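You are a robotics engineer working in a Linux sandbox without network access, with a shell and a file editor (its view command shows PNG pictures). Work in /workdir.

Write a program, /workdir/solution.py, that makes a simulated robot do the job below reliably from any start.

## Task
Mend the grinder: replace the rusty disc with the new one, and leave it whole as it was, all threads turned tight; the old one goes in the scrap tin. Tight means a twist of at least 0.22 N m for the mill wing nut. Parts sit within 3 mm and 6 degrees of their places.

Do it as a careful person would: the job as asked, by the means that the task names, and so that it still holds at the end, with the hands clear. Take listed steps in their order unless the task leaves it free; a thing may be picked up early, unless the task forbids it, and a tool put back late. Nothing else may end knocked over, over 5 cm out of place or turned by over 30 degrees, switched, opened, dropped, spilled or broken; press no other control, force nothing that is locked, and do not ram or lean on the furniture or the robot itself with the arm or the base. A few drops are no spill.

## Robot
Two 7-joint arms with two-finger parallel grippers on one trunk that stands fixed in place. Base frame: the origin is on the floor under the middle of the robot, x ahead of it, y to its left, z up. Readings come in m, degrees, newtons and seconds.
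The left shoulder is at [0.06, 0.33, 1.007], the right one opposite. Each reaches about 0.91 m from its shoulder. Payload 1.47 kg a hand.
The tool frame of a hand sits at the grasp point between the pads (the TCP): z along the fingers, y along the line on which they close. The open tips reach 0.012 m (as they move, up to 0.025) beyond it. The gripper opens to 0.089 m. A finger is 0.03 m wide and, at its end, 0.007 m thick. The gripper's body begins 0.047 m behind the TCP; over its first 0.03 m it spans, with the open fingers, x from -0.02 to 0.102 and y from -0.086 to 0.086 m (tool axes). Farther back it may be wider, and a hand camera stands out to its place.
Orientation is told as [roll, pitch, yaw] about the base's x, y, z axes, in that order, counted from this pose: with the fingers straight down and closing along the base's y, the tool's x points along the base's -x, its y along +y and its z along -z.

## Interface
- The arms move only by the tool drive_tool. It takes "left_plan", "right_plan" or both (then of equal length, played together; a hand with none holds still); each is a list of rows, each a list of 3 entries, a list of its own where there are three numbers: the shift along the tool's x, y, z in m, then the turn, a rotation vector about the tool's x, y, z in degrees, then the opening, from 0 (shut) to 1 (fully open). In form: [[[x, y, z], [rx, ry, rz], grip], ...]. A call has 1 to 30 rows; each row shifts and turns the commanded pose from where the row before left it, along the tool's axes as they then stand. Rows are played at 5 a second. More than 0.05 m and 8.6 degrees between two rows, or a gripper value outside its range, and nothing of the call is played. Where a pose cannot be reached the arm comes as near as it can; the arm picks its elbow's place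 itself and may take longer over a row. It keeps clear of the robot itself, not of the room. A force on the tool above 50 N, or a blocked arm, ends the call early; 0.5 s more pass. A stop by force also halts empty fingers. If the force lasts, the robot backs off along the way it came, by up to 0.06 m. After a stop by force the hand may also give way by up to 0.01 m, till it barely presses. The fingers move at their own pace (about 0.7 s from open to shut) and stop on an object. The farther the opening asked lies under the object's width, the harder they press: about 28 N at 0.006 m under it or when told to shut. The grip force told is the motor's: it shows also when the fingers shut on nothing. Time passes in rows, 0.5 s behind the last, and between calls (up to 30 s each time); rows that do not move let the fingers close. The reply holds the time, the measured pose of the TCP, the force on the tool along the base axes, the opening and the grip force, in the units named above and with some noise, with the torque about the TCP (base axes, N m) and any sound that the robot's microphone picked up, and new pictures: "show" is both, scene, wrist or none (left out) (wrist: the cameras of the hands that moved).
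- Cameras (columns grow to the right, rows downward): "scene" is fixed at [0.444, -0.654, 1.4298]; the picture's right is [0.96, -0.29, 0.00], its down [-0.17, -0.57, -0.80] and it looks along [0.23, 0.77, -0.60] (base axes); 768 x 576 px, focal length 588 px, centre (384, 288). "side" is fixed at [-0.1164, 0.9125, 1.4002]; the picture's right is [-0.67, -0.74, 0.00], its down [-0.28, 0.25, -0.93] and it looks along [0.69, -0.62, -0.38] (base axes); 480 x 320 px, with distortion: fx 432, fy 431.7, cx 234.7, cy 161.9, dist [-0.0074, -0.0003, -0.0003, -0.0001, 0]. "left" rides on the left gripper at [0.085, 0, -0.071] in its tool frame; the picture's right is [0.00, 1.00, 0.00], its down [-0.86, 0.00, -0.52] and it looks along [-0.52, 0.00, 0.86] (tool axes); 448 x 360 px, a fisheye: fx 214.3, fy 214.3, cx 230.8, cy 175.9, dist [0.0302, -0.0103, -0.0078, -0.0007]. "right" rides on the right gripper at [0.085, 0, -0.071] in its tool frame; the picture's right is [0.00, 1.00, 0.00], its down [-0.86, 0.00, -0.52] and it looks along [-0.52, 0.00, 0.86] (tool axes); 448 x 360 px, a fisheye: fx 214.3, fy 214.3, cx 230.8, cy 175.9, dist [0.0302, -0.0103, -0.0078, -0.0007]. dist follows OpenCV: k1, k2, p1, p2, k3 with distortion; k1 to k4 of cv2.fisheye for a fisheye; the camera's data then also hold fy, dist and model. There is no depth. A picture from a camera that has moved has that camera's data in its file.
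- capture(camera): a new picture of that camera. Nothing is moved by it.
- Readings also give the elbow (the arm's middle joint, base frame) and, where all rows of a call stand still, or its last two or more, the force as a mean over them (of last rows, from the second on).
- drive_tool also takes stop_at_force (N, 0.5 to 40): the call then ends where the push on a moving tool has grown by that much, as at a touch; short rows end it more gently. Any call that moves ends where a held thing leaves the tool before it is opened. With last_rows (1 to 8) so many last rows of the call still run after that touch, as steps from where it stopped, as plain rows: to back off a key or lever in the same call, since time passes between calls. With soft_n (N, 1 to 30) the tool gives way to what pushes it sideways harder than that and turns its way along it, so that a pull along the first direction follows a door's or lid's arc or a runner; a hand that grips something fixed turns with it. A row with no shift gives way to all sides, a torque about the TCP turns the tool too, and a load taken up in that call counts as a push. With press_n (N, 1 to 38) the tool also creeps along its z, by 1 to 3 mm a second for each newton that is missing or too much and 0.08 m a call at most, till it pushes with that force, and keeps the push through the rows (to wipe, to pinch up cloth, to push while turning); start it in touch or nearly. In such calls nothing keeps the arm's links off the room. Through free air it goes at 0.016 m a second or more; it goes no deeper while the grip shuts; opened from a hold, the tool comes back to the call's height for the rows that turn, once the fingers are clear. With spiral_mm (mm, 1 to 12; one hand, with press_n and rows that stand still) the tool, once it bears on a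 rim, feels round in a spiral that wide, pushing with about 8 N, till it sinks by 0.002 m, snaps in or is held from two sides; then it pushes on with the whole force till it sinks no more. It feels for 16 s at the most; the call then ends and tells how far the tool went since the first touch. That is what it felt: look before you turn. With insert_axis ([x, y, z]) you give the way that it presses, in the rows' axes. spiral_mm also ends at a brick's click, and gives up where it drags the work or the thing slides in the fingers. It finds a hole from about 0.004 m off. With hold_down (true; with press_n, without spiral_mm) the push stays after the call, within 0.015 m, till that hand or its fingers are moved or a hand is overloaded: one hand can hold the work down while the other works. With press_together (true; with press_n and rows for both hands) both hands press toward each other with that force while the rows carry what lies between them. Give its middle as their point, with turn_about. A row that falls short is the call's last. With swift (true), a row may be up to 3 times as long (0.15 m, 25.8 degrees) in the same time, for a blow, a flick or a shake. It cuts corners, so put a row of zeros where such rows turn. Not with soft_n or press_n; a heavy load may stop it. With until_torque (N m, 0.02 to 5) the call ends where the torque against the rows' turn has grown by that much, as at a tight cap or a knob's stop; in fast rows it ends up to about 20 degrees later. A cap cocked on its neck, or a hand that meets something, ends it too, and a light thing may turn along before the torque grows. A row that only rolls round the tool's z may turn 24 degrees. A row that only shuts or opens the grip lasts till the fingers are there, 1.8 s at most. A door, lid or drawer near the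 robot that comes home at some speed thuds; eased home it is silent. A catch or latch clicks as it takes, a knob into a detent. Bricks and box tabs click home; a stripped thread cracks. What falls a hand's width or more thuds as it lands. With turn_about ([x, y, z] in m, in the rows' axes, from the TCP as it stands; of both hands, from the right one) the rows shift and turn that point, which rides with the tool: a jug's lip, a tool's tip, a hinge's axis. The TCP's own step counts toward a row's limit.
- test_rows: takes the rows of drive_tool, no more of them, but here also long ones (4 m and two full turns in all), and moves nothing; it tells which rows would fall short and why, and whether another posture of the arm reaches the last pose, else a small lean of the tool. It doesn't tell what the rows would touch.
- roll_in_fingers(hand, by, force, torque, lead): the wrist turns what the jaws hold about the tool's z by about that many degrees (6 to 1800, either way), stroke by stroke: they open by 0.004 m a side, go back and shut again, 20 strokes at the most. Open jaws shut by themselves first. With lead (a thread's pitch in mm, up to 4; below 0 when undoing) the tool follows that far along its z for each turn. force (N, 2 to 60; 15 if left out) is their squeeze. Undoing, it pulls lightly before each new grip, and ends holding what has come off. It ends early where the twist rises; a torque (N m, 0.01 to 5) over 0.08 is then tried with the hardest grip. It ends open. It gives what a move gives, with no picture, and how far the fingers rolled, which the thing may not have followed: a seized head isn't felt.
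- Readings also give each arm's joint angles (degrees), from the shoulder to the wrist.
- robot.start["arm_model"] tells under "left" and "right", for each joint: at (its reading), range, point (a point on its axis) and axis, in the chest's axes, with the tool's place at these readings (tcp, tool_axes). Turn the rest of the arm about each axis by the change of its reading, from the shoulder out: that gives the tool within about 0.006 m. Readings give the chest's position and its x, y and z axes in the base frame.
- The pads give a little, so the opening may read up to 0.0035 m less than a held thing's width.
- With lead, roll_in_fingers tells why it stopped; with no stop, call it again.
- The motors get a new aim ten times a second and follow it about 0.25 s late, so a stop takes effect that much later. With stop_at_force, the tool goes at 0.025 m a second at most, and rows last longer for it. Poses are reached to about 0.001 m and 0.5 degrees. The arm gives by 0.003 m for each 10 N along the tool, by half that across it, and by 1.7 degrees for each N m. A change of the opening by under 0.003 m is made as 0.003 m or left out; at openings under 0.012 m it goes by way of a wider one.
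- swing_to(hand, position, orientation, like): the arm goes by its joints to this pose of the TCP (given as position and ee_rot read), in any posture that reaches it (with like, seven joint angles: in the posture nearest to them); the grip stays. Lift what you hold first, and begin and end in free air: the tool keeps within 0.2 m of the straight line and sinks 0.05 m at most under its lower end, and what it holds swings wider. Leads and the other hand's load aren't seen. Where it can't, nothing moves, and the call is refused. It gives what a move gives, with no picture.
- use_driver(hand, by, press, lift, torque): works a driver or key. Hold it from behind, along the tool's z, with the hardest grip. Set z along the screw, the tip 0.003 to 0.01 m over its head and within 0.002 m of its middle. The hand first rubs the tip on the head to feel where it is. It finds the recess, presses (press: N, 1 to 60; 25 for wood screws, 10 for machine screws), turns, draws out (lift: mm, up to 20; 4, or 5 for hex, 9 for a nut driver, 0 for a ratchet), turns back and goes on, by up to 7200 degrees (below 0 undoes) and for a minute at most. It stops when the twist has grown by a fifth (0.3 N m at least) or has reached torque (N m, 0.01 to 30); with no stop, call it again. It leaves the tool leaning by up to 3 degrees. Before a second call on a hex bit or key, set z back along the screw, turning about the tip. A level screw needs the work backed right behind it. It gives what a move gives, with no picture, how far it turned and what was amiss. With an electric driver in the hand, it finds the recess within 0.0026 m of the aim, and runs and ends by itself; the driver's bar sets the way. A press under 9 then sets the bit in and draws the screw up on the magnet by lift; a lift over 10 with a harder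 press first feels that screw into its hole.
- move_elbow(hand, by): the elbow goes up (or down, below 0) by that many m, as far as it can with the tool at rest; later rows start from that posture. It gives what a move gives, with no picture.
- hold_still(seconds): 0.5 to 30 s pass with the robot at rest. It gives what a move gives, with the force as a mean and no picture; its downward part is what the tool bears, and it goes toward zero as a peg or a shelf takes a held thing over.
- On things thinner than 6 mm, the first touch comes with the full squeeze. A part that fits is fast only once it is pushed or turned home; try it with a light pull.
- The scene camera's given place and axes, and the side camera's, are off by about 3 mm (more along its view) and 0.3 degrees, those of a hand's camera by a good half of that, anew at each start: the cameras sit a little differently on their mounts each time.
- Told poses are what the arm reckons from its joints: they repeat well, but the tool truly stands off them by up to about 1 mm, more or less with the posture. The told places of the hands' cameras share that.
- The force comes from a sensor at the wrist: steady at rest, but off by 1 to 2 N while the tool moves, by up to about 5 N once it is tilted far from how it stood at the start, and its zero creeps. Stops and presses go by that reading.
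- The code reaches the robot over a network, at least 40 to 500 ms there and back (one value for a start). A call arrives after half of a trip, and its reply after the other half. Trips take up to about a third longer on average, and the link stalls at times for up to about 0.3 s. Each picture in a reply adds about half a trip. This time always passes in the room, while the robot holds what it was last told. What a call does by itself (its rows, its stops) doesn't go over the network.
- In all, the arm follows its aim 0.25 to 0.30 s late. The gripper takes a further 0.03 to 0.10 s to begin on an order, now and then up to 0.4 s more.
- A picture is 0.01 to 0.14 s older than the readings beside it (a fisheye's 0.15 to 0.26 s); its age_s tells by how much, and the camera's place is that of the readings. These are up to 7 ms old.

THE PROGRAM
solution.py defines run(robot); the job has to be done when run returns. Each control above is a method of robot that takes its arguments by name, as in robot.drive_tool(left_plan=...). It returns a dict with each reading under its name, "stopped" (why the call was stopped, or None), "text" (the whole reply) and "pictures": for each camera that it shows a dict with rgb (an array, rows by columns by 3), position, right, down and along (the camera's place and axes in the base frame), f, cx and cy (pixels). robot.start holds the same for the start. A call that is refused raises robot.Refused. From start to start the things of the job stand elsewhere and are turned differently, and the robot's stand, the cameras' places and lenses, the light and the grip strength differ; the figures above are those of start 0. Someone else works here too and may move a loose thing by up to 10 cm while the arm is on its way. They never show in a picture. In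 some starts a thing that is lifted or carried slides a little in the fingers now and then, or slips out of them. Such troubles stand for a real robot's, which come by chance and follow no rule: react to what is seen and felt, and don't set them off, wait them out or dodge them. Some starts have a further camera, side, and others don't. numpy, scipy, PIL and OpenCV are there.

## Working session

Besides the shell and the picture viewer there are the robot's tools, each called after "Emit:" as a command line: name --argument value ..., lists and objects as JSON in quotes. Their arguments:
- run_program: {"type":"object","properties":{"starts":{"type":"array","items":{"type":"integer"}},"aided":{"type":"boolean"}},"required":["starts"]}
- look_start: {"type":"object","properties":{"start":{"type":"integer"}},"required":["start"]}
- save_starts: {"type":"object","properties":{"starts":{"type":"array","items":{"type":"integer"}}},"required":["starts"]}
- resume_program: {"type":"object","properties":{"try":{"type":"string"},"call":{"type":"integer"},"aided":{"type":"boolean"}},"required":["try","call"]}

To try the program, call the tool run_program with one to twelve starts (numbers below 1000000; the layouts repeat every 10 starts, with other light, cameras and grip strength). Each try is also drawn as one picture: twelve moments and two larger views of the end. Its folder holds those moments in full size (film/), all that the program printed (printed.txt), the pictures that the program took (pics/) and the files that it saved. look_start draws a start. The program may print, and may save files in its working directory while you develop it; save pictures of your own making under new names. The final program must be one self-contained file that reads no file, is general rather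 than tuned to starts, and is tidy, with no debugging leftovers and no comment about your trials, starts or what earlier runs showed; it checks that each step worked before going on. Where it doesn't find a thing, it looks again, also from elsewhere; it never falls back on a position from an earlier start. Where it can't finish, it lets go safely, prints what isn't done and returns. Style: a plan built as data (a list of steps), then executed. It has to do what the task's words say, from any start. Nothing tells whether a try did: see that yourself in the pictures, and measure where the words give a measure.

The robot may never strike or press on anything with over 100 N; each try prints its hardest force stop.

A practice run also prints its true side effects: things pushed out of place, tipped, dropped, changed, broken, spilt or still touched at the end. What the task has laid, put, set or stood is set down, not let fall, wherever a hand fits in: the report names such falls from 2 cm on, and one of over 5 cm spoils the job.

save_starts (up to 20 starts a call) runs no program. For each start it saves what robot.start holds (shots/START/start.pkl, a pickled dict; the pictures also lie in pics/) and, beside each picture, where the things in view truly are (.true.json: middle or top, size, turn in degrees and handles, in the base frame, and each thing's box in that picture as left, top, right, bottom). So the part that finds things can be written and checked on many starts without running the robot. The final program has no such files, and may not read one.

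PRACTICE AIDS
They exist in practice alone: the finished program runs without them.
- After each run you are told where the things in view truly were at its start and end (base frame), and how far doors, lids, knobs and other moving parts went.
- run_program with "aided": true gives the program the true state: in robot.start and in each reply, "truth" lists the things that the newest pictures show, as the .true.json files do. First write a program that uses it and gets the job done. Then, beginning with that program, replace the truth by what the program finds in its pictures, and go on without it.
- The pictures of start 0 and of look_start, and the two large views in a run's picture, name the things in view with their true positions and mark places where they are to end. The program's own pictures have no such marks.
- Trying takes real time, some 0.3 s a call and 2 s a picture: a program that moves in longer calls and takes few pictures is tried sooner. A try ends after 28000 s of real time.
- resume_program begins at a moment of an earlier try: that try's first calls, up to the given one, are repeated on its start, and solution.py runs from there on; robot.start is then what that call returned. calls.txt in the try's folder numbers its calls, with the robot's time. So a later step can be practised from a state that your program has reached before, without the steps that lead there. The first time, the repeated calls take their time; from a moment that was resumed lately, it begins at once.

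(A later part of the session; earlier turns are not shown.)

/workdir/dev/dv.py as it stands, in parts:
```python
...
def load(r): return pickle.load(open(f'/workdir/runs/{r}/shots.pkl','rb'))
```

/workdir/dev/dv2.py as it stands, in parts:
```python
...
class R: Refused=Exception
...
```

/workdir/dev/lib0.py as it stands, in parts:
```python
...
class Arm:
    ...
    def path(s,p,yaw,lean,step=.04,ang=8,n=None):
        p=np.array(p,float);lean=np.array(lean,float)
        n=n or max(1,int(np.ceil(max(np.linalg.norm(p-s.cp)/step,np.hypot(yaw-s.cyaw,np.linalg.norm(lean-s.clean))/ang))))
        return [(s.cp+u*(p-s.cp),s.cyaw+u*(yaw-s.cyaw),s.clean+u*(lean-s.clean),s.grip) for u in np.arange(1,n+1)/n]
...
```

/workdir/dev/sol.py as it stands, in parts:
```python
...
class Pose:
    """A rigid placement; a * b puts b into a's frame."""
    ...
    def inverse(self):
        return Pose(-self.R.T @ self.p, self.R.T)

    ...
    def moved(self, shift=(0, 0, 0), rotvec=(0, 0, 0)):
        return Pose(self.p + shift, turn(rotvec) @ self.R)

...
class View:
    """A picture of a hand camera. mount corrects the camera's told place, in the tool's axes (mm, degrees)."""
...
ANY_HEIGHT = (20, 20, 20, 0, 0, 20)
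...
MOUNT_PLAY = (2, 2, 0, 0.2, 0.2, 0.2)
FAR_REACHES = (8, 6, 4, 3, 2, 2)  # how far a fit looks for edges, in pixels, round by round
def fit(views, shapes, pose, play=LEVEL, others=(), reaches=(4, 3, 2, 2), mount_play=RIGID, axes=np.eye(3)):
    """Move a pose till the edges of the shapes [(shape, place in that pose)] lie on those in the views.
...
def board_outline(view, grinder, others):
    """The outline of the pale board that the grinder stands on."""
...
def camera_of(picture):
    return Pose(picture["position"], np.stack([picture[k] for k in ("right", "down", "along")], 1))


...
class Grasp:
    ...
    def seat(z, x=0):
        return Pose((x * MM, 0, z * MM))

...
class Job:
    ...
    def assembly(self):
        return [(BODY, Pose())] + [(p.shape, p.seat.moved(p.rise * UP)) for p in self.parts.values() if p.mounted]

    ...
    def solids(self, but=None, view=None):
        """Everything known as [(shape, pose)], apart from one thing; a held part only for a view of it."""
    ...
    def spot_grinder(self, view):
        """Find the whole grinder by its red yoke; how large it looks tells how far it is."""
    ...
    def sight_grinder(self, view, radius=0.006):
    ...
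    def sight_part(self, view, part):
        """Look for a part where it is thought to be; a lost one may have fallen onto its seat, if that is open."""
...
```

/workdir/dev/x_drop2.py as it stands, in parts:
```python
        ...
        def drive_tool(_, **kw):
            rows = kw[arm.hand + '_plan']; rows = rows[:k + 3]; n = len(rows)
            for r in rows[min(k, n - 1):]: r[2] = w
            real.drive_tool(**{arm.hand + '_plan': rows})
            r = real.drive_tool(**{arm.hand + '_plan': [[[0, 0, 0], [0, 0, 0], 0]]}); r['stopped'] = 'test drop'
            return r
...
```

Emit:
run_program --starts '[150,151,152,153,154,155,156,157,158,159,160,161]'

```text
start 150: the program ran to its end; ended at 743 s after 428 calls; force stops 0; side effects: none; picture: runs/051_start150/film.png
truly, at the start (base frame, m): spare corn grinder middle [0.694, 0.257, 0.801], turned -51.0 degrees; fixed grinding ring middle [0.708, 0.268, 0.804], turned -51.0 degrees; new disc middle [0.628, 0.059, 0.74], turned 76.0 degrees; brass thrust cup middle [0.708, 0.268, 0.838], turned -51.0 degrees; red mill yoke middle [0.708, 0.268, 0.865], turned -51.0 degrees; mill wing nut middle [0.667, 0.319, 0.867], turned -51.0 degrees; mill wing nut middle [0.749, 0.216, 0.867], turned -51.0 degrees; rusty disc middle [0.708, 0.268, 0.819], turned -51.0 degrees; scrap tin top [0.72, -0.203, 0.734], turned -92.0 degrees
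truly, at the end (base frame, m): spare corn grinder middle [0.684, 0.261, 0.801], turned -49.0 degrees; fixed grinding ring middle [0.697, 0.272, 0.804], turned -49.0 degrees; new disc middle [0.698, 0.272, 0.819], turned 131.0 degrees; brass thrust cup middle [0.698, 0.272, 0.838], turned 0.0 degrees; red mill yoke middle [0.697, 0.272, 0.865], turned -49.0 degrees; mill wing nut middle [0.654, 0.322, 0.867], turned 114.0 degrees; mill wing nut middle [0.741, 0.222, 0.867], turned 111.0 degrees; rusty disc middle [0.716, -0.206, 0.744], turned -80.0 degrees; scrap tin top [0.72, -0.203, 0.734], turned -92.0 degrees
The grinder is mended and the rusty disc lies in the scrap tin.

start 151: the program ran to its end; ended at 754 s after 395 calls; force stops 0; side effects: none; picture: runs/051_start151/film.png
truly, at the start (base frame, m): spare corn grinder middle [0.711, 0.262, 0.801], turned -85.0 degrees; fixed grinding ring middle [0.728, 0.264, 0.804], turned -85.0 degrees; new disc middle [0.671, 0.034, 0.74], turned -174.0 degrees; brass thrust cup middle [0.728, 0.264, 0.838], turned -85.0 degrees; red mill yoke middle [0.728, 0.264, 0.865], turned -85.0 degrees; mill wing nut middle [0.722, 0.329, 0.867], turned -85.0 degrees; mill wing nut middle [0.734, 0.198, 0.867], turned -85.0 degrees; rusty disc middle [0.728, 0.264, 0.819], turned -85.0 degrees; scrap tin top [0.682, -0.128, 0.734], turned 149.0 degrees; scrap tin middle [0.682, -0.128, 0.741], turned 149.0 degrees
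truly, at the end (base frame, m): spare corn grinder middle [0.71, 0.264, 0.801], turned -86.0 degrees; fixed grinding ring middle [0.727, 0.265, 0.804], turned -86.0 degrees; new disc middle [0.727, 0.264, 0.819], turned -87.0 degrees; brass thrust cup middle [0.727, 0.264, 0.838], turned -73.0 degrees; red mill yoke middle [0.727, 0.265, 0.865], turned -87.0 degrees; mill wing nut middle [0.723, 0.331, 0.867], turned -107.0 degrees; mill wing nut middle [0.731, 0.199, 0.867], turned -115.0 degrees; rusty disc middle [0.677, -0.127, 0.744], turned -72.0 degrees; scrap tin top [0.682, -0.128, 0.734], turned 149.0 degrees
The grinder is mended and the rusty disc lies in the scrap tin.

start 152: the program ran to its end; ended at 733 s after 415 calls; force stops 0; side effects: none; picture: runs/051_start152/film.png
truly, at the start (base frame, m): spare corn grinder middle [0.702, 0.37, 0.801], turned -134.0 degrees; fixed grinding ring middle [0.715, 0.358, 0.804], turned -134.0 degrees; new disc middle [0.747, 0.114, 0.74], turned 61.0 degrees; brass thrust cup middle [0.715, 0.358, 0.838], turned -134.0 degrees; red mill yoke middle [0.715, 0.358, 0.865], turned -134.0 degrees; mill wing nut middle [0.76, 0.406, 0.867], turned -134.0 degrees; mill wing nut middle [0.669, 0.31, 0.867], turned -134.0 degrees; rusty disc middle [0.715, 0.358, 0.819], turned -134.0 degrees; scrap tin top [0.765, -0.104, 0.734], turned -89.0 degrees
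truly, at the end (base frame, m): spare corn grinder middle [0.701, 0.37, 0.801], turned -134.0 degrees; fixed grinding ring middle [0.714, 0.358, 0.804], turned -134.0 degrees; new disc middle [0.713, 0.357, 0.819], turned 46.0 degrees; brass thrust cup middle [0.713, 0.357, 0.838], turned -172.0 degrees; red mill yoke middle [0.713, 0.358, 0.865], turned -134.0 degrees; mill wing nut middle [0.759, 0.405, 0.867], turned 23.0 degrees; mill wing nut middle [0.668, 0.31, 0.867], turned 23.0 degrees; rusty disc middle [0.761, -0.103, 0.744], turned 168.0 degrees; scrap tin top [0.766, -0.104, 0.734], turned -89.0 degrees
The grinder is mended and the rusty disc lies in the scrap tin.

start 153: the program ran to its end; ended at 837 s after 442 calls; force stops 0; side effects: none; picture: runs/051_start153/film.png
truly, at the start (base frame, m): spare corn grinder middle [0.723, 0.168, 0.801], turned -64.0 degrees; fixed grinding ring middle [0.738, 0.176, 0.804], turned -64.0 degrees; new disc middle [0.578, -0.026, 0.74], turned 106.0 degrees; brass thrust cup middle [0.738, 0.176, 0.838], turned -64.0 degrees; red mill yoke middle [0.738, 0.176, 0.865], turned -64.0 degrees; mill wing nut middle [0.709, 0.235, 0.867], turned -64.0 degrees; mill wing nut middle [0.768, 0.117, 0.867], turned -64.0 degrees; rusty disc middle [0.738, 0.176, 0.819], turned -64.0 degrees; scrap tin top [0.703, -0.248, 0.734], turned -92.0 degrees
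truly, at the end (base frame, m): spare corn grinder middle [0.723, 0.169, 0.801], turned -64.0 degrees; fixed grinding ring middle [0.738, 0.177, 0.804], turned -64.0 degrees; new disc middle [0.739, 0.176, 0.819], turned 177.0 degrees; brass thrust cup middle [0.739, 0.177, 0.838], turned 2.0 degrees; red mill yoke middle [0.738, 0.177, 0.865], turned -64.0 degrees; mill wing nut middle [0.71, 0.236, 0.867], turned -85.0 degrees; mill wing nut middle [0.768, 0.118, 0.867], turned -89.0 degrees; rusty disc middle [0.698, -0.25, 0.744], turned -83.0 degrees; scrap tin top [0.703, -0.248, 0.734], turned -92.0 degrees
put on the new disc: the new disc slipped out of the fingers
screw the first wing nut tight: the first wing nut slipped out of the fingers
The grinder is mended and the rusty disc lies in the scrap tin.

start 154: the program ran to its end; ended at 910 s after 433 calls; force stops 0; side effects: none; picture: runs/051_start154/film.png
truly, at the start (base frame, m): spare corn grinder middle [0.701, 0.199, 0.801], turned -114.0 degrees; fixed grinding ring middle [0.718, 0.192, 0.804], turned -114.0 degrees; new disc middle [0.619, -0.052, 0.74], turned -179.0 degrees; brass thrust cup middle [0.718, 0.192, 0.838], turned -114.0 degrees; red mill yoke middle [0.718, 0.192, 0.865], turned -114.0 degrees; mill wing nut middle [0.744, 0.253, 0.867], turned -114.0 degrees; mill wing nut middle [0.691, 0.132, 0.867], turned -114.0 degrees; rusty disc middle [0.718, 0.192, 0.819], turned -114.0 degrees; scrap tin top [0.741, -0.302, 0.734], turned -90.0 degrees; fridge door middle [0.413, 0.844, 0.933], turned to 0.0 degrees (shut 0.0, open 120.0)
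truly, at the end (base frame, m): spare corn grinder middle [0.699, 0.2, 0.801], turned -114.0 degrees; fixed grinding ring middle [0.715, 0.193, 0.804], turned -113.0 degrees; new disc middle [0.715, 0.193, 0.819], turned -173.0 degrees; brass thrust cup middle [0.715, 0.193, 0.838], turned -137.0 degrees; red mill yoke middle [0.716, 0.192, 0.865], turned -114.0 degrees; mill wing nut middle [0.742, 0.253, 0.867], turned 37.0 degrees; mill wing nut middle [0.689, 0.132, 0.867], turned 42.0 degrees; rusty disc middle [0.734, -0.304, 0.744], turned -88.0 degrees; scrap tin top [0.741, -0.302, 0.734], turned -90.0 degrees
truly, parts that move: fridge door turns from 0 (shut) to 120 (open) degrees: 0 at the start, 0 to 0 on the way, 0 at the end
take off the thrust cup: the thrust cup slipped out of the fingers
take off the rusty disc: the rusty disc slipped out of the fingers
The grinder is mended and the rusty disc lies in the scrap tin.

start 155: the program ran to its end; ended at 747 s after 405 calls; force stops 0; side effects: none; picture: runs/051_start155/film.png
truly, at the start (base frame, m): spare corn grinder middle [0.726, 0.387, 0.801], turned -76.0 degrees; fixed grinding ring middle [0.743, 0.392, 0.804], turned -76.0 degrees; new disc middle [0.584, 0.177, 0.74], turned -142.0 degrees; brass thrust cup middle [0.743, 0.392, 0.838], turned -76.0 degrees; red mill yoke middle [0.743, 0.392, 0.865], turned -76.0 degrees; mill wing nut middle [0.727, 0.456, 0.867], turned -76.0 degrees; mill wing nut middle [0.759, 0.328, 0.867], turned -76.0 degrees; rusty disc middle [0.743, 0.392, 0.819], turned -76.0 degrees; scrap tin top [0.712, 0.009, 0.734], turned -94.0 degrees
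truly, at the end (base frame, m): spare corn grinder middle [0.714, 0.391, 0.801], turned -78.0 degrees; fixed grinding ring middle [0.731, 0.395, 0.804], turned -78.0 degrees; new disc middle [0.731, 0.395, 0.819], turned -138.0 degrees; brass thrust cup middle [0.731, 0.395, 0.838], turned -63.0 degrees; red mill yoke middle [0.732, 0.395, 0.865], turned -78.0 degrees; mill wing nut middle [0.717, 0.459, 0.867], turned -100.0 degrees; mill wing nut middle [0.744, 0.33, 0.867], turned 74.0 degrees; rusty disc middle [0.707, 0.012, 0.744], turned -116.0 degrees; scrap tin top [0.712, 0.009, 0.734], turned -94.0 degrees
The grinder is mended and the rusty disc lies in the scrap tin.

start 156: the program ran to its end; ended at 939 s after 439 calls; force stops 0; side effects: none; picture: runs/051_start156/film.png
truly, at the start (base frame, m): spare corn grinder middle [0.704, 0.237, 0.801], turned -111.0 degrees; fixed grinding ring middle [0.72, 0.231, 0.804], turned -111.0 degrees; new disc middle [0.744, 0.036, 0.74], turned 157.0 degrees; brass thrust cup middle [0.72, 0.231, 0.838], turned -111.0 degrees; red mill yoke middle [0.72, 0.231, 0.865], turned -111.0 degrees; mill wing nut middle [0.744, 0.293, 0.867], turned -111.0 degrees; mill wing nut middle [0.696, 0.17, 0.867], turned -111.0 degrees; rusty disc middle [0.72, 0.231, 0.819], turned -111.0 degrees; scrap tin top [0.723, -0.183, 0.734], turned -89.0 degrees
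truly, at the end (base frame, m): spare corn grinder middle [0.702, 0.233, 0.801], turned -110.0 degrees; fixed grinding ring middle [0.718, 0.226, 0.804], turned -111.0 degrees; new disc middle [0.718, 0.227, 0.819], turned -171.0 degrees; brass thrust cup middle [0.719, 0.228, 0.838], turned 171.0 degrees; red mill yoke middle [0.718, 0.226, 0.865], turned -111.0 degrees; mill wing nut middle [0.741, 0.289, 0.867], turned -134.0 degrees; mill wing nut middle [0.695, 0.165, 0.867], turned -137.0 degrees; rusty disc middle [0.718, -0.182, 0.744], turned -137.0 degrees; scrap tin top [0.723, -0.183, 0.734], turned -89.0 degrees
The grinder is mended and the rusty disc lies in the scrap tin.

start 157: the program ran to its end; ended at 2214 s after 706 calls; force stops 0; side effects: none; picture: runs/051_start157/film.png
truly, at the start (base frame, m): spare corn grinder middle [0.728, 0.316, 0.801], turned -113.0 degrees; fixed grinding ring middle [0.744, 0.31, 0.804], turned -113.0 degrees; new disc middle [0.612, -0.011, 0.74], turned 27.0 degrees; brass thrust cup middle [0.744, 0.31, 0.838], turned -113.0 degrees; red mill yoke middle [0.744, 0.31, 0.865], turned -113.0 degrees; mill wing nut middle [0.77, 0.37, 0.867], turned -113.0 degrees; mill wing nut middle [0.717, 0.249, 0.867], turned -113.0 degrees; rusty disc middle [0.744, 0.31, 0.819], turned -113.0 degrees; scrap tin top [0.767, -0.143, 0.734], turned -85.0 degrees
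truly, at the end (base frame, m): spare corn grinder middle [0.725, 0.317, 0.801], turned -113.0 degrees; fixed grinding ring middle [0.742, 0.31, 0.804], turned -113.0 degrees; new disc middle [0.741, 0.31, 0.819], turned 67.0 degrees; brass thrust cup middle [0.741, 0.31, 0.838], turned -132.0 degrees; red mill yoke middle [0.742, 0.31, 0.865], turned -113.0 degrees; mill wing nut middle [0.768, 0.371, 0.867], turned 45.0 degrees; mill wing nut middle [0.715, 0.249, 0.867], turned 33.0 degrees; rusty disc middle [0.763, -0.145, 0.744], turned -135.0 degrees; scrap tin top [0.767, -0.143, 0.734], turned -85.0 degrees
put on the new disc: the new disc slipped out of the fingers
put on the new disc: the hand doesn't get at the new disc
put on the new disc: the hand doesn't get at the new disc
put on the new disc: the new disc doesn't turn on its shaft
The grinder is mended and the rusty disc lies in the scrap tin.

start 158: the program ran to its end; ended at 890 s after 494 calls; force stops 0; side effects: none; picture: runs/051_start158/film.png
truly, at the start (base frame, m): spare corn grinder middle [0.707, 0.141, 0.801], turned -95.0 degrees; fixed grinding ring middle [0.725, 0.139, 0.804], turned -95.0 degrees; new disc middle [0.715, -0.042, 0.74], turned 176.0 degrees; brass thrust cup middle [0.725, 0.139, 0.838], turned -95.0 degrees; red mill yoke middle [0.725, 0.139, 0.865], turned -95.0 degrees; mill wing nut middle [0.731, 0.205, 0.867], turned -95.0 degrees; mill wing nut middle [0.719, 0.073, 0.867], turned -95.0 degrees; rusty disc middle [0.725, 0.139, 0.819], turned -95.0 degrees; scrap tin top [0.734, -0.172, 0.734], turned -92.0 degrees
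truly, at the end (base frame, m): spare corn grinder middle [0.704, 0.141, 0.801], turned -94.0 degrees; fixed grinding ring middle [0.722, 0.14, 0.804], turned -94.0 degrees; new disc middle [0.722, 0.14, 0.819], turned -155.0 degrees; brass thrust cup middle [0.722, 0.141, 0.838], turned 72.0 degrees; red mill yoke middle [0.722, 0.14, 0.865], turned -95.0 degrees; mill wing nut middle [0.727, 0.206, 0.867], turned 60.0 degrees; mill wing nut middle [0.716, 0.074, 0.867], turned 59.0 degrees; rusty disc middle [0.728, -0.175, 0.744], turned -77.0 degrees; scrap tin top [0.734, -0.172, 0.734], turned -92.0 degrees
take off the first wing nut: row 2 steps farther than a row can; nothing moved
take off the thrust cup: the thrust cup slipped out of the fingers
put the rusty disc in the scrap tin: the rusty disc slipped out of the fingers
The grinder is mended and the rusty disc lies in the scrap tin.

start 159: the program ran to its end; ended at 710 s after 409 calls; force stops 0; side effects: none; picture: runs/051_start159/film.png
truly, at the start (base frame, m): spare corn grinder middle [0.727, 0.278, 0.801], turned -68.0 degrees; fixed grinding ring middle [0.744, 0.285, 0.804], turned -68.0 degrees; new disc middle [0.576, 0.098, 0.74], turned 75.0 degrees; brass thrust cup middle [0.744, 0.285, 0.838], turned -68.0 degrees; red mill yoke middle [0.744, 0.285, 0.865], turned -68.0 degrees; mill wing nut middle [0.719, 0.346, 0.867], turned -68.0 degrees; mill wing nut middle [0.768, 0.223, 0.867], turned -68.0 degrees; rusty disc middle [0.744, 0.285, 0.819], turned -68.0 degrees; scrap tin top [0.711, -0.015, 0.734], turned -7.0 degrees
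truly, at the end (base frame, m): spare corn grinder middle [0.726, 0.278, 0.801], turned -68.0 degrees; fixed grinding ring middle [0.742, 0.285, 0.804], turned -68.0 degrees; new disc middle [0.742, 0.285, 0.819], turned 112.0 degrees; brass thrust cup middle [0.742, 0.286, 0.838], turned -28.0 degrees; red mill yoke middle [0.743, 0.285, 0.865], turned -68.0 degrees; mill wing nut middle [0.718, 0.346, 0.867], turned -92.0 degrees; mill wing nut middle [0.766, 0.224, 0.867], turned 83.0 degrees; rusty disc middle [0.705, -0.011, 0.744], turned -118.0 degrees; scrap tin top [0.711, -0.015, 0.734], turned -7.0 degrees
The grinder is mended and the rusty disc lies in the scrap tin.

start 160: the program ran to its end; ended at 926 s after 452 calls; force stops 0; side effects: none; picture: runs/051_start160/film.png
truly, at the start (base frame, m): spare corn grinder middle [0.694, 0.257, 0.801], turned -51.0 degrees; fixed grinding ring middle [0.708, 0.268, 0.804], turned -51.0 degrees; new disc middle [0.628, 0.059, 0.74], turned 76.0 degrees; brass thrust cup middle [0.708, 0.268, 0.838], turned -51.0 degrees; red mill yoke middle [0.708, 0.268, 0.865], turned -51.0 degrees; mill wing nut middle [0.667, 0.319, 0.867], turned -51.0 degrees; mill wing nut middle [0.749, 0.216, 0.867], turned -51.0 degrees; rusty disc middle [0.708, 0.268, 0.819], turned -51.0 degrees; scrap tin top [0.72, -0.203, 0.734], turned -92.0 degrees
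truly, at the end (base frame, m): spare corn grinder middle [0.686, 0.259, 0.801], turned -52.0 degrees; fixed grinding ring middle [0.7, 0.269, 0.804], turned -52.0 degrees; new disc middle [0.7, 0.27, 0.819], turned 128.0 degrees; brass thrust cup middle [0.7, 0.27, 0.838], turned -9.0 degrees; red mill yoke middle [0.701, 0.269, 0.865], turned -52.0 degrees; mill wing nut middle [0.659, 0.321, 0.867], turned 105.0 degrees; mill wing nut middle [0.74, 0.218, 0.867], turned -74.0 degrees; rusty disc middle [0.713, -0.202, 0.744], turned -19.0 degrees; scrap tin top [0.72, -0.203, 0.734], turned -92.0 degrees
The grinder is mended and the rusty disc lies in the scrap tin.

start 161: the program ran to its end; ended at 935 s after 492 calls; force stops 0; side effects: none; picture: runs/051_start161/film.png
truly, at the start (base frame, m): spare corn grinder middle [0.711, 0.262, 0.801], turned -85.0 degrees; fixed grinding ring middle [0.728, 0.264, 0.804], turned -85.0 degrees; new disc middle [0.671, 0.034, 0.74], turned -174.0 degrees; brass thrust cup middle [0.728, 0.264, 0.838], turned -85.0 degrees; red mill yoke middle [0.728, 0.264, 0.865], turned -85.0 degrees; mill wing nut middle [0.722, 0.329, 0.867], turned -85.0 degrees; mill wing nut middle [0.734, 0.198, 0.867], turned -85.0 degrees; rusty disc middle [0.728, 0.264, 0.819], turned -85.0 degrees; scrap tin top [0.682, -0.128, 0.734], turned 149.0 degrees; scrap tin middle [0.682, -0.128, 0.741], turned 149.0 degrees
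truly, at the end (base frame, m): spare corn grinder middle [0.699, 0.262, 0.801], turned -74.0 degrees; fixed grinding ring middle [0.716, 0.266, 0.804], turned -74.0 degrees; new disc middle [0.716, 0.267, 0.819], turned -134.0 degrees; brass thrust cup middle [0.716, 0.267, 0.838], turned -37.0 degrees; red mill yoke middle [0.716, 0.266, 0.865], turned -74.0 degrees; mill wing nut middle [0.697, 0.33, 0.867], turned -96.0 degrees; mill wing nut middle [0.734, 0.203, 0.867], turned 84.0 degrees; rusty disc middle [0.677, -0.128, 0.744], turned -132.0 degrees; scrap tin top [0.682, -0.128, 0.734], turned 149.0 degrees
take off the second wing nut: the second wing nut slipped out of the fingers
take off the second wing nut: the second wing nut slipped out of the fingers
The grinder is mended and the rusty disc lies in the scrap tin.
```

```bash
cd /workdir/runs; grep -n -i "refus" 051_start158/calls.txt | head; awk 'NR>=15 && NR<=130 {printf "%s ", $1":"$2":"substr($4,1,3)} END{print ""}' 051_start158/calls.txt; ls 051_start158/pics | head -40 | tr '\n' ' '; echo; awk 'NR>=15 && NR<=110 {printf "%s ", $1":"$2":"substr($4,1,3)} END{print ""}' 047_start148/calls.txt
```

```text
15:26.4:dri 16:28.5:dri 17:29.7:dri 18:31.5:dri 19:32.3:dri 20:33.3:dri 21:34.3:dri 22:34.4:cap 23:36.5:dri 24:36.5:cap 25:37.9:dri 26:39.9:dri 27:41.1:dri 28:43.3:dri 29:44.5:dri 30:47.1:dri 31:48.4:dri 32:50.6:dri 33:51.8:dri 34:54.6:dri 35:55.8:dri 36:58.0:dri 37:59.2:dri 38:61.8:dri 39:63.0:dri 40:65.5:dri 41:66.7:dri 42:69.3:dri 43:70.5:dri 44:72.7:dri 45:73.9:dri 46:76.5:dri 47:77.8:dri 48:80.1:dri 49:81.3:dri 50:83.9:dri 51:85.1:dri 52:87.5:dri 53:88.7:dri 54:91.5:dri 55:92.7:dri 56:95.5:dri 57:96.8:dri 58:99.6:dri 59:100.8:dri 60:103.0:dri 61:104.2:dri 62:107.0:dri 63:108.2:dri 64:110.6:dri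 65:111.7:dri 66:114.5:dri 67:115.7:dri 68:118.1:dri 69:119.3:dri 70:120.6:dri 71:123.2:dri 72:124.4:dri 73:126.8:dri 74:128.1:dri 75:129.3:dri 76:131.9:dri 77:133.1:dri 78:135.3:dri 79:137.0:dri 80:138.6:dri 81:140.0:dri 82:141.5:dri 83:142.8:dri 84:144.0:dri 85:146.6:dri 86:147.8:dri 87:148.7:dri 88:150.1:dri 89:151.1:dri 90:152.2:dri 91:152.2:cap 92:154.8:dri 93:154.9:cap 94:160.8:dri 95:160.9:cap 96:163.6:dri 97:163.7:cap 98:164.9:dri 99:166.9:dri 100:167.9:dri 101:169.0:dri 102:171.2:dri 103:172.8:dri 104:174.0:dri 105:177.6:dri 106:177.7:cap 107:178.9:dri 108:181.2:dri 109:182.2:dri 110:183.2:dri 111:183.3:cap 112:189.6:dri 113:189.6:cap 114:190.9:dri 115:192.9:dri 116:193.9:dri 117:195.9:dri 118:196.7:dri 119:197.7:dri 120:198.8:dri 121:198.8:cap 122:200.6:dri 123:200.7:cap 124:202.0:dri 125:204.0:dri 126:205.2:dri 127:207.4:dri 128:208.7:dri 129:211.3:dri 130:212.5:dri 
000_left.json 000_left.png 000_right.json 000_right.png 000_scene.json 000_scene.png 000_side.json 000_side.png 004_left.json 004_left.png 006_left.json 006_left.png 009_left.json 009_left.png 011_left.json 011_left.png 017_left.json 017_left.png 027_left.json 027_left.png 030_left.json 030_left.png 114_left.json 114_left.png 116_left.json 116_left.png 119_left.json 119_left.png 121_left.json 121_left.png 131_left.json 131_left.png 137_left.json 137_left.png 139_left.json 139_left.png 148_left.json 148_left.png 150_left.json 150_left.png 
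15:29.7:dri 16:31.9:dri 17:33.7:dri 18:35.8:dri 19:36.8:dri 20:38.0:dri 21:39.4:dri 22:39.8:cap 23:42.2:dri 24:42.5:cap 25:44.2:dri 26:46.5:dri 27:47.7:dri 28:50.1:dri 29:51.6:dri 30:54.5:dri 31:55.9:dri 32:58.9:dri 33:60.4:dri 34:63.2:dri 35:64.6:dri 36:67.9:dri 37:69.1:dri 38:72.0:dri 39:73.4:dri 40:76.6:dri 41:78.8:dri 42:81.9:dri 43:83.4:dri 44:86.0:dri 45:87.5:dri 46:90.3:dri 47:91.8:dri 48:94.4:dri 49:95.8:dri 50:98.6:dri 51:100.1:dri 52:103.3:dri 53:105.5:dri 54:108.6:dri 55:110.0:dri 56:112.4:dri 57:113.9:dri 58:116.7:dri 59:118.1:dri 60:120.9:dri 61:122.3:dri 62:125.3:dri 63:126.8:dri 64:130.2:dri 65:131.7:dri 66:134.9:dri 67:136.3:dri 68:139.0:dri 69:140.2:dri 70:141.6:dri 71:144.5:dri 72:145.9:dri 73:149.0:dri 74:150.5:dri 75:151.9:dri 76:154.7:dri 77:156.2:dri 78:158.8:dri 79:160.6:dri 80:162.4:dri 81:163.7:dri 82:168.9:dri 83:169.2:cap 84:171.2:dri 85:173.7:dri 86:175.3:dri 87:176.6:dri 88:176.9:cap 89:184.3:dri 90:184.7:cap 91:186.3:dri 92:188.5:dri 93:189.8:dri 94:192.4:dri 95:193.8:dri 96:196.7:dri 97:198.1:dri 98:200.7:dri 99:202.2:dri 100:205.0:dri 101:206.4:dri 102:209.5:dri 103:210.9:dri 104:213.8:dri 105:215.2:dri 106:218.6:dri 107:220.8:dri 108:223.8:dri 109:225.3:dri 110:227.9:dri 
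```

View /workdir/runs/051_start157/film.png

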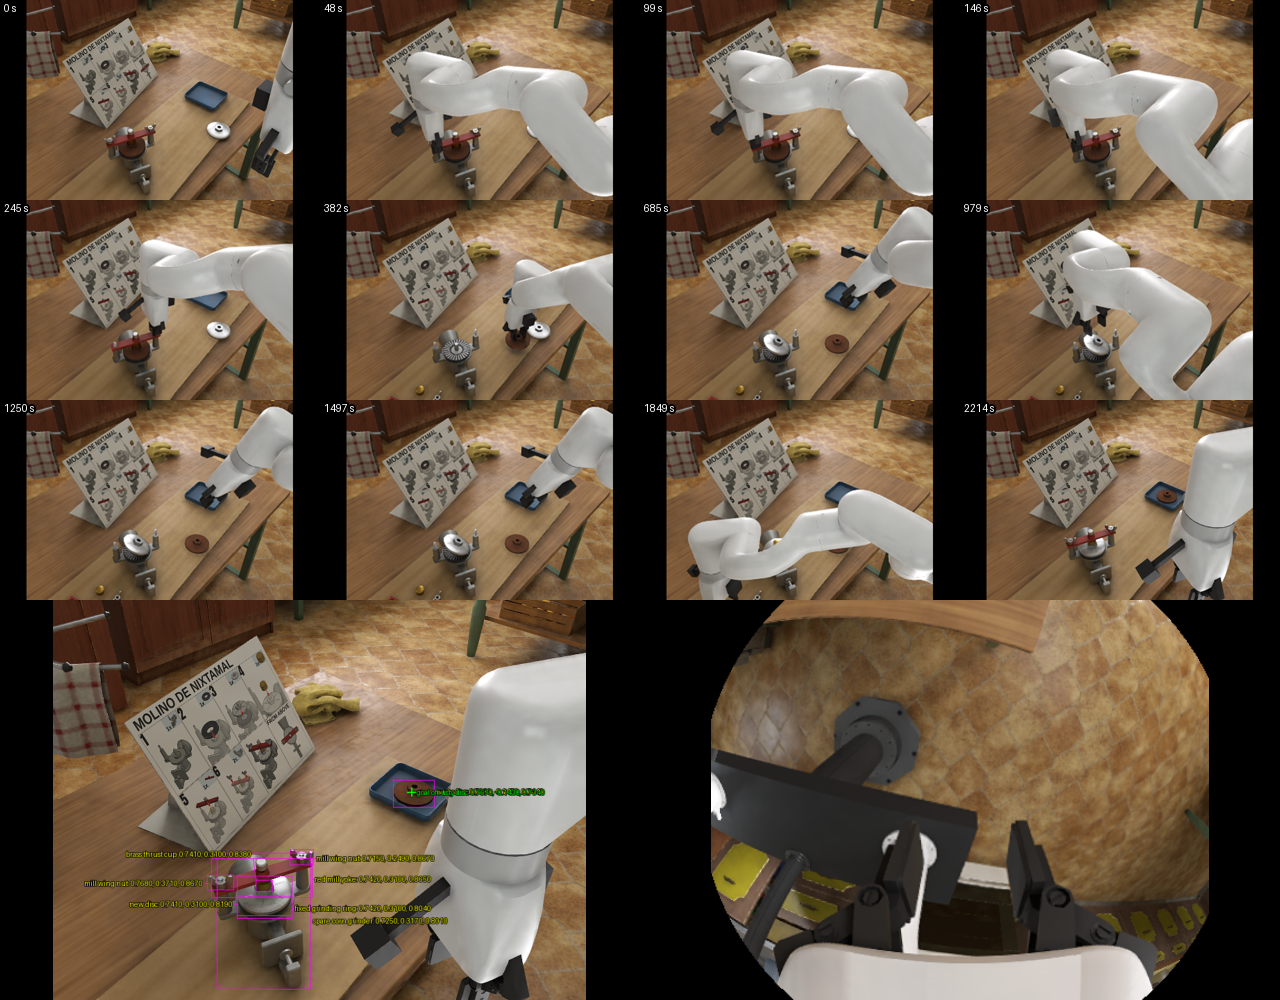

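```bash
cd /workdir/dev; cat > ../solution.py <<'EOF'
def run(robot):
    for tilt, shift in [(0,0),(.1,0),(.2,0),(.3,0),(.5,0),(.7,0),(1,0),(1.5,0),(2,0),(3,0),(0,.5),(0,1),(0,2),(0,3),(0,5),(0,10)]:
        o=[]
        for ax in (0,2):
            s=[0,0,0]; s[ax]=shift/1000
            try:
                robot.drive_tool(left_plan=[[s,[tilt,0,22.5],1],[[-x for x in s],[-tilt,0,-22.5],1]]); o.append('ok')
            except robot.Refused as e: o.append('NO')
        print(tilt,shift,o)
EOF
python - <<'EOF'
import glob,json,os
from PIL import Image, ImageDraw
fs=[f for f in sorted(glob.glob('/workdir/runs/051_start157/pics/*.png')) if 'scene' not in f and 'side' not in f]
print(' '.join(os.path.basename(f)[:5] for f in fs))
EOF
```

```text
000_l 000_r 004_l 007_l 009_l 012_l 018_l 028_l 031_l 108_l 113_l 116_l 185_l 190_l 192_l 199_l 204_l 207_l 213_l 219_l 221_l 227_l 233_l 235_l 241_l 247_l 249_l 251_l 254_l 256_l 258_l 261_l 263_l 265_l 267_l 269_l 272_l 274_l 276_l 278_l 281_l 283_l 285_l 287_l 290_l 292_l 294_l 296_l 298_l 301_l 303_l 305_l 308_l 310_l 312_l 314_l 316_l 318_l 321_l 323_l 325_l 328_l 330_l 332_l 334_l 336_l 338_l 340_l 343_l 345_l 347_l 349_l 351_l 353_l 355_l 357_l 360_l 362_l 364_l 367_l 369_l 372_l 374_l 376_l 378_l 381_l 383_l 385_l 387_l 389_l 391_l 393_l 396_l 398_l 400_l 402_l 404_l 406_l 408_l 410_l 413_l 415_l 417_l 419_l 421_l 423_l 425_l 427_l 430_l 432_l 434_l 436_l 438_l 440_l 442_l 444_l 447_l 449_l 451_l 453_l 455_l 457_l 459_l 461_l 464_l 466_l 468_l 471_l 473_l 475_l 477_l 479_l 482_l 484_l 486_l 488_l 490_l 492_l 494_l 496_l 499_l 501_l 503_l 505_l 507_l 509_l 511_l 513_l 516_l 518_l 520_l 522_l 524_l 526_l 528_l 536_l 543_l 548_l 550_l 556_l 562_l 564_l 570_l 575_l 578_l 584_l 589_l 591_l 597_l 603_l 665_l 667_l 673_l 679_l 745_l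 748_r 754_r 759_r 762_l 770_l
```

Emit:
resume_program --try "051_start158" --call 1 --aided true

```text
start 158: the program ran to its end; ended at 27 s after 32 calls; force stops 0; side effects: none; picture: runs/052_start158/film.png
truly, at the start (base frame, m): spare corn grinder middle [0.707, 0.141, 0.801], turned -95.0 degrees; fixed grinding ring middle [0.725, 0.139, 0.804], turned -95.0 degrees; new disc middle [0.715, -0.042, 0.74], turned 176.0 degrees; brass thrust cup middle [0.725, 0.139, 0.838], turned -95.0 degrees; red mill yoke middle [0.725, 0.139, 0.865], turned -95.0 degrees; mill wing nut middle [0.731, 0.205, 0.867], turned -95.0 degrees; mill wing nut middle [0.719, 0.073, 0.867], turned -95.0 degrees; rusty disc middle [0.725, 0.139, 0.819], turned -95.0 degrees; scrap tin top [0.734, -0.172, 0.734], turned -92.0 degrees
truly, at the end (base frame, m): spare corn grinder middle [0.707, 0.141, 0.801], turned -95.0 degrees; fixed grinding ring middle [0.725, 0.139, 0.804], turned -95.0 degrees; new disc middle [0.715, -0.042, 0.74], turned 176.0 degrees; brass thrust cup middle [0.725, 0.139, 0.838], turned -95.0 degrees; red mill yoke middle [0.725, 0.139, 0.865], turned -95.0 degrees; mill wing nut middle [0.731, 0.205, 0.867], turned -95.0 degrees; mill wing nut middle [0.719, 0.073, 0.867], turned -95.0 degrees; rusty disc middle [0.725, 0.139, 0.819], turned -95.0 degrees; scrap tin top [0.734, -0.172, 0.734], turned -92.0 degrees
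0 0 ['ok', 'ok']
0.1 0 ['ok', 'ok']
0.2 0 ['ok', 'ok']
0.3 0 ['ok', 'ok']
0.5 0 ['ok', 'ok']
0.7 0 ['ok', 'ok']
1 0 ['ok', 'ok']
1.5 0 ['ok', 'ok']
2 0 ['ok', 'ok']
3 0 ['ok', 'ok']
0 0.5 ['ok', 'ok']
0 1 ['ok', 'ok']
0 2 ['NO', 'NO']
0 3 ['NO', 'NO']
0 5 ['NO', 'NO']
0 10 ['NO', 'NO']
```

```bash
cd /workdir/dev; cat src_v9/{a,b,c,d,e}.py > ../solution.py; cmp ../solution.py ../runs/051_start150/solution.py && echo restored
```

```text
restored
```

```bash
cd /workdir/dev; cat ../runs/051_start157/pics/249_left.json | tr -d ' \n' | cut -c1-700; echo; python - <<'EOF'
from PIL import Image, ImageDraw
ks=[247,249,251,254,256,265,267,269,272,526,528,536,543,548,550,556]
m=Image.new('RGB',(4*380,4*300))
for i,k in enumerate(ks):
    im=Image.open(f'/workdir/runs/051_start157/pics/{k:03d}_left.png').convert('RGB').crop((98,70,351,270)).resize((380,300),Image.BICUBIC)
    ImageDraw.Draw(im).text((4,4),str(k),fill='yellow');m.paste(im,(380*(i%4),300*(i//4)))
m.save('m.png')
EOF
```

```text
{"position":[0.7092,0.393,0.9967],"right":[0.9902,0.1396,0.002],"down":[0.1183,-0.8465,0.5192],"along":[0.0742,-0.5138,-0.8547],"f":214.3,"cx":230.8,"cy":175.9,"fy":214.3,"dist":[0.0302,-0.0103,-0.0078,-0.0007],"model":"fisheye","age_s":0.21}
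```

View /workdir/dev/m.png

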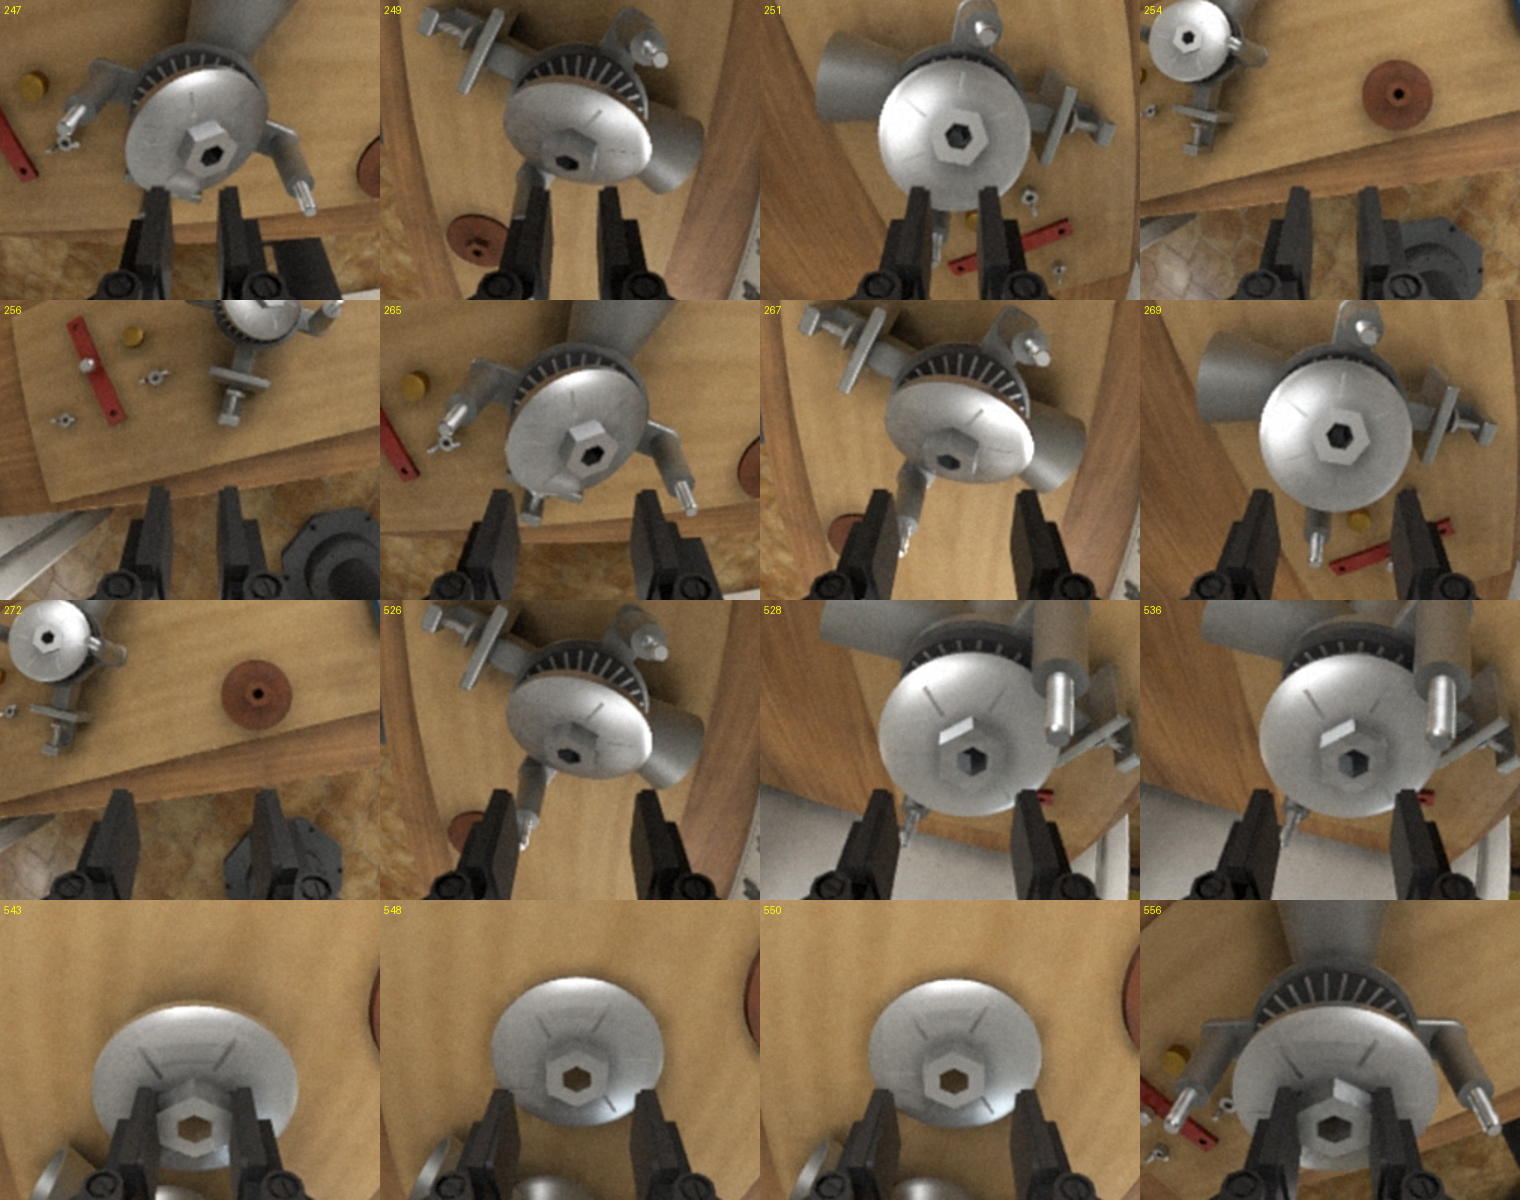

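```bash
cd /workdir/dev; cat > fv.py <<'EOF'
# views of a final-build run, from its saved pictures
from dv2 import *
import json,sol
from PIL import Image
_r=R();_r.start=_start
def fresh(): return Job(_r)
def pic(run,k,j,width=0.046):
    b=f'/workdir/runs/{run}/pics/{k:03d}_left';p=json.load(open(b+'.json'));p['rgb']=np.array(Image.open(b+'.png').convert('RGB'))
    told=camera_of(p);return View(p,told,told*j.left.tool_in_camera,width,j.left.mount)
def setup(run,k0,ks,bare):
    j=fresh();v=pic(run,k0,j,.089);assert j.spot_grinder(v);j.board=board_outline(v,j.grinder,j.solids())
    V=[pic(run,k,j,.089) for k in ks]
    for v in (V[0],V[2],V[1]): j.sight_grinder(v,.012)
    j.grinder,sh=fit(V,j.assembly(),j.grinder,ANY_HEIGHT,(),FAR_REACHES,MOUNT_PLAY);j.home=j.grinder
    for p in j.parts.values(): p.mounted=False;p.lost=True
    assert j.sight_grinder(pic(run,bare,j,.01),.06);return j
def P(p): return f'{(p.p*1e3).round(1)} y{p.yaw:.0f} t{p.tilt:.0f}'
EOF
cat > t53.py <<'EOF'
from fv import *
run='051_start157';j=setup(run,4,(7,9,12),247);print(P(j.grinder),j.left.mount);pickle.dump((j.grinder.p,j.grinder.R,j.left.mount,j.board),open('t53.pkl','wb'))
_fit=sol.fit;F=[]
def fit2(*a,**k):
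    r=_fit(*a,**k);F.append((sys._getframe(2).f_code.co_name,r));return r
sol.fit=fit2
d=j.parts['new disc'];seat=j.grinder*d.seat
for k in (247,249,251,254,256,258,261,263,265,267,269,272,274,276,278,281,283,526,528,536):
    d.mounted=False;d.lost=True;d.pose=seat.moved((0,0,.04));d.rise=0;d.seat=Pose(d.seat.p);F.clear();v=pic(run,k,j)
    ok=j.sight_part(v,d);m=[f for f in F if f[0]=='sight_mounted']
    print(k,(v.tool.p*1e3).round(),round(v.tool.yaw),ok,d.mounted,round(d.rise,3),P(d.pose) if ok and not d.mounted else '',[(P(seat.inverse()*f[1][0]),round(f[1][1],2)) for f in m],flush=True)
EOF
python t53.py
```

```text
Traceback (most recent call last):
  File "/workdir/dev/t53.py", line 1, in <module>
    from fv import *
  File "/workdir/dev/fv.py", line 5, in <module>
    _r=R();_r.start=_start
                    ^^^^^^
NameError: name '_start' is not defined
```

```bash
cd /workdir/dev; sed -i 's/^import json,sol/import json,sol\nfrom dv2 import _start/' fv.py; python t53.py
```

```text
[721.6 308.7 728.8] y-113 t0 [ 0.69  2.46  0.    0.12 -0.17 -0.04]
247 [721. 310. 926.] -2 False False 0  [('[-0.1 -0.1 16.4] y29 t0', 0.24)]
249 [721. 308. 926.] 98 False False 0  [('[0.5 0.  3.1] y18 t0', 0.33)]
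251 [721. 309. 926.] -102 False False 0  [('[ 0.7 -0.4 15.8] y35 t0', 0.36)]
254 [ 560.  160. 1029.] -11 False False 0  [('[ 0.7  0.9 12. ] y53 t0', 0.45)]
256 [ 560.  381. 1030.] -11 False False 0  [('[ 0.5  1.2 24. ] y23 t0', 0.3)]
258 [ 560.  -19. 1030.] -11 True True 0.01  [('[ 1.3  1.  10.3] y54 t0', 0.57)]
261 [722. 308. 888.] -30 False False 0  [('[ 0.2 -0.  19.5] y54 t0', 0.21)]
263 [721. 310. 926.] -2 False False 0  [('[ 0.2  0.1 -2.5] y54 t0', 0.38)]
265 [721. 310. 926.] -2 False False 0  [('[ 0.2  0.2 24.4] y30 t0', 0.24)]
267 [720. 308. 926.] 98 False False 0  [('[ 0.5 -0.   3.3] y12 t0', 0.29)]
269 [722. 308. 926.] -102 False False 0  [('[ 0.8 -0.1 17.4] y41 t0', 0.35)]
272 [ 559.  161. 1030.] -11 False False 0  [('[ 0.6  0.9 11.9] y0 t0', 0.39)]
274 [ 560.  381. 1030.] -11 False False 0  [('[ 0.5  1.4 23.2] y19 t0', 0.27)]
276 [ 559.  -19. 1030.] -11 True True 0.011  [('[ 1.7  1.  10.6] y54 t0', 0.58)]
278 [721. 307. 889.] -29 False False 0  [('[ 0.5  0.1 18.4] y48 t0', 0.24)]
281 [721. 309. 926.] -2 False False 0  [('[ 0.  -0.  27.6] y36 t0', 0.2)]
283 [721. 309. 926.] -2 False False 0  [('[ 0.1 -0.  25.1] y35 t0', 0.22)]
526 [720. 306. 930.] 98 False False 0  [('[0.4 0.1 3.2] y35 t0', 0.36)]
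528 [715. 295. 896.] -80 False False 0  [('[-0.6  0.1 16.9] y35 t0', 0.17)]
536 [716. 294. 895.] -80 False False 0  [('[-0.5  0.   9.7] y53 t0', 0.23)]
```

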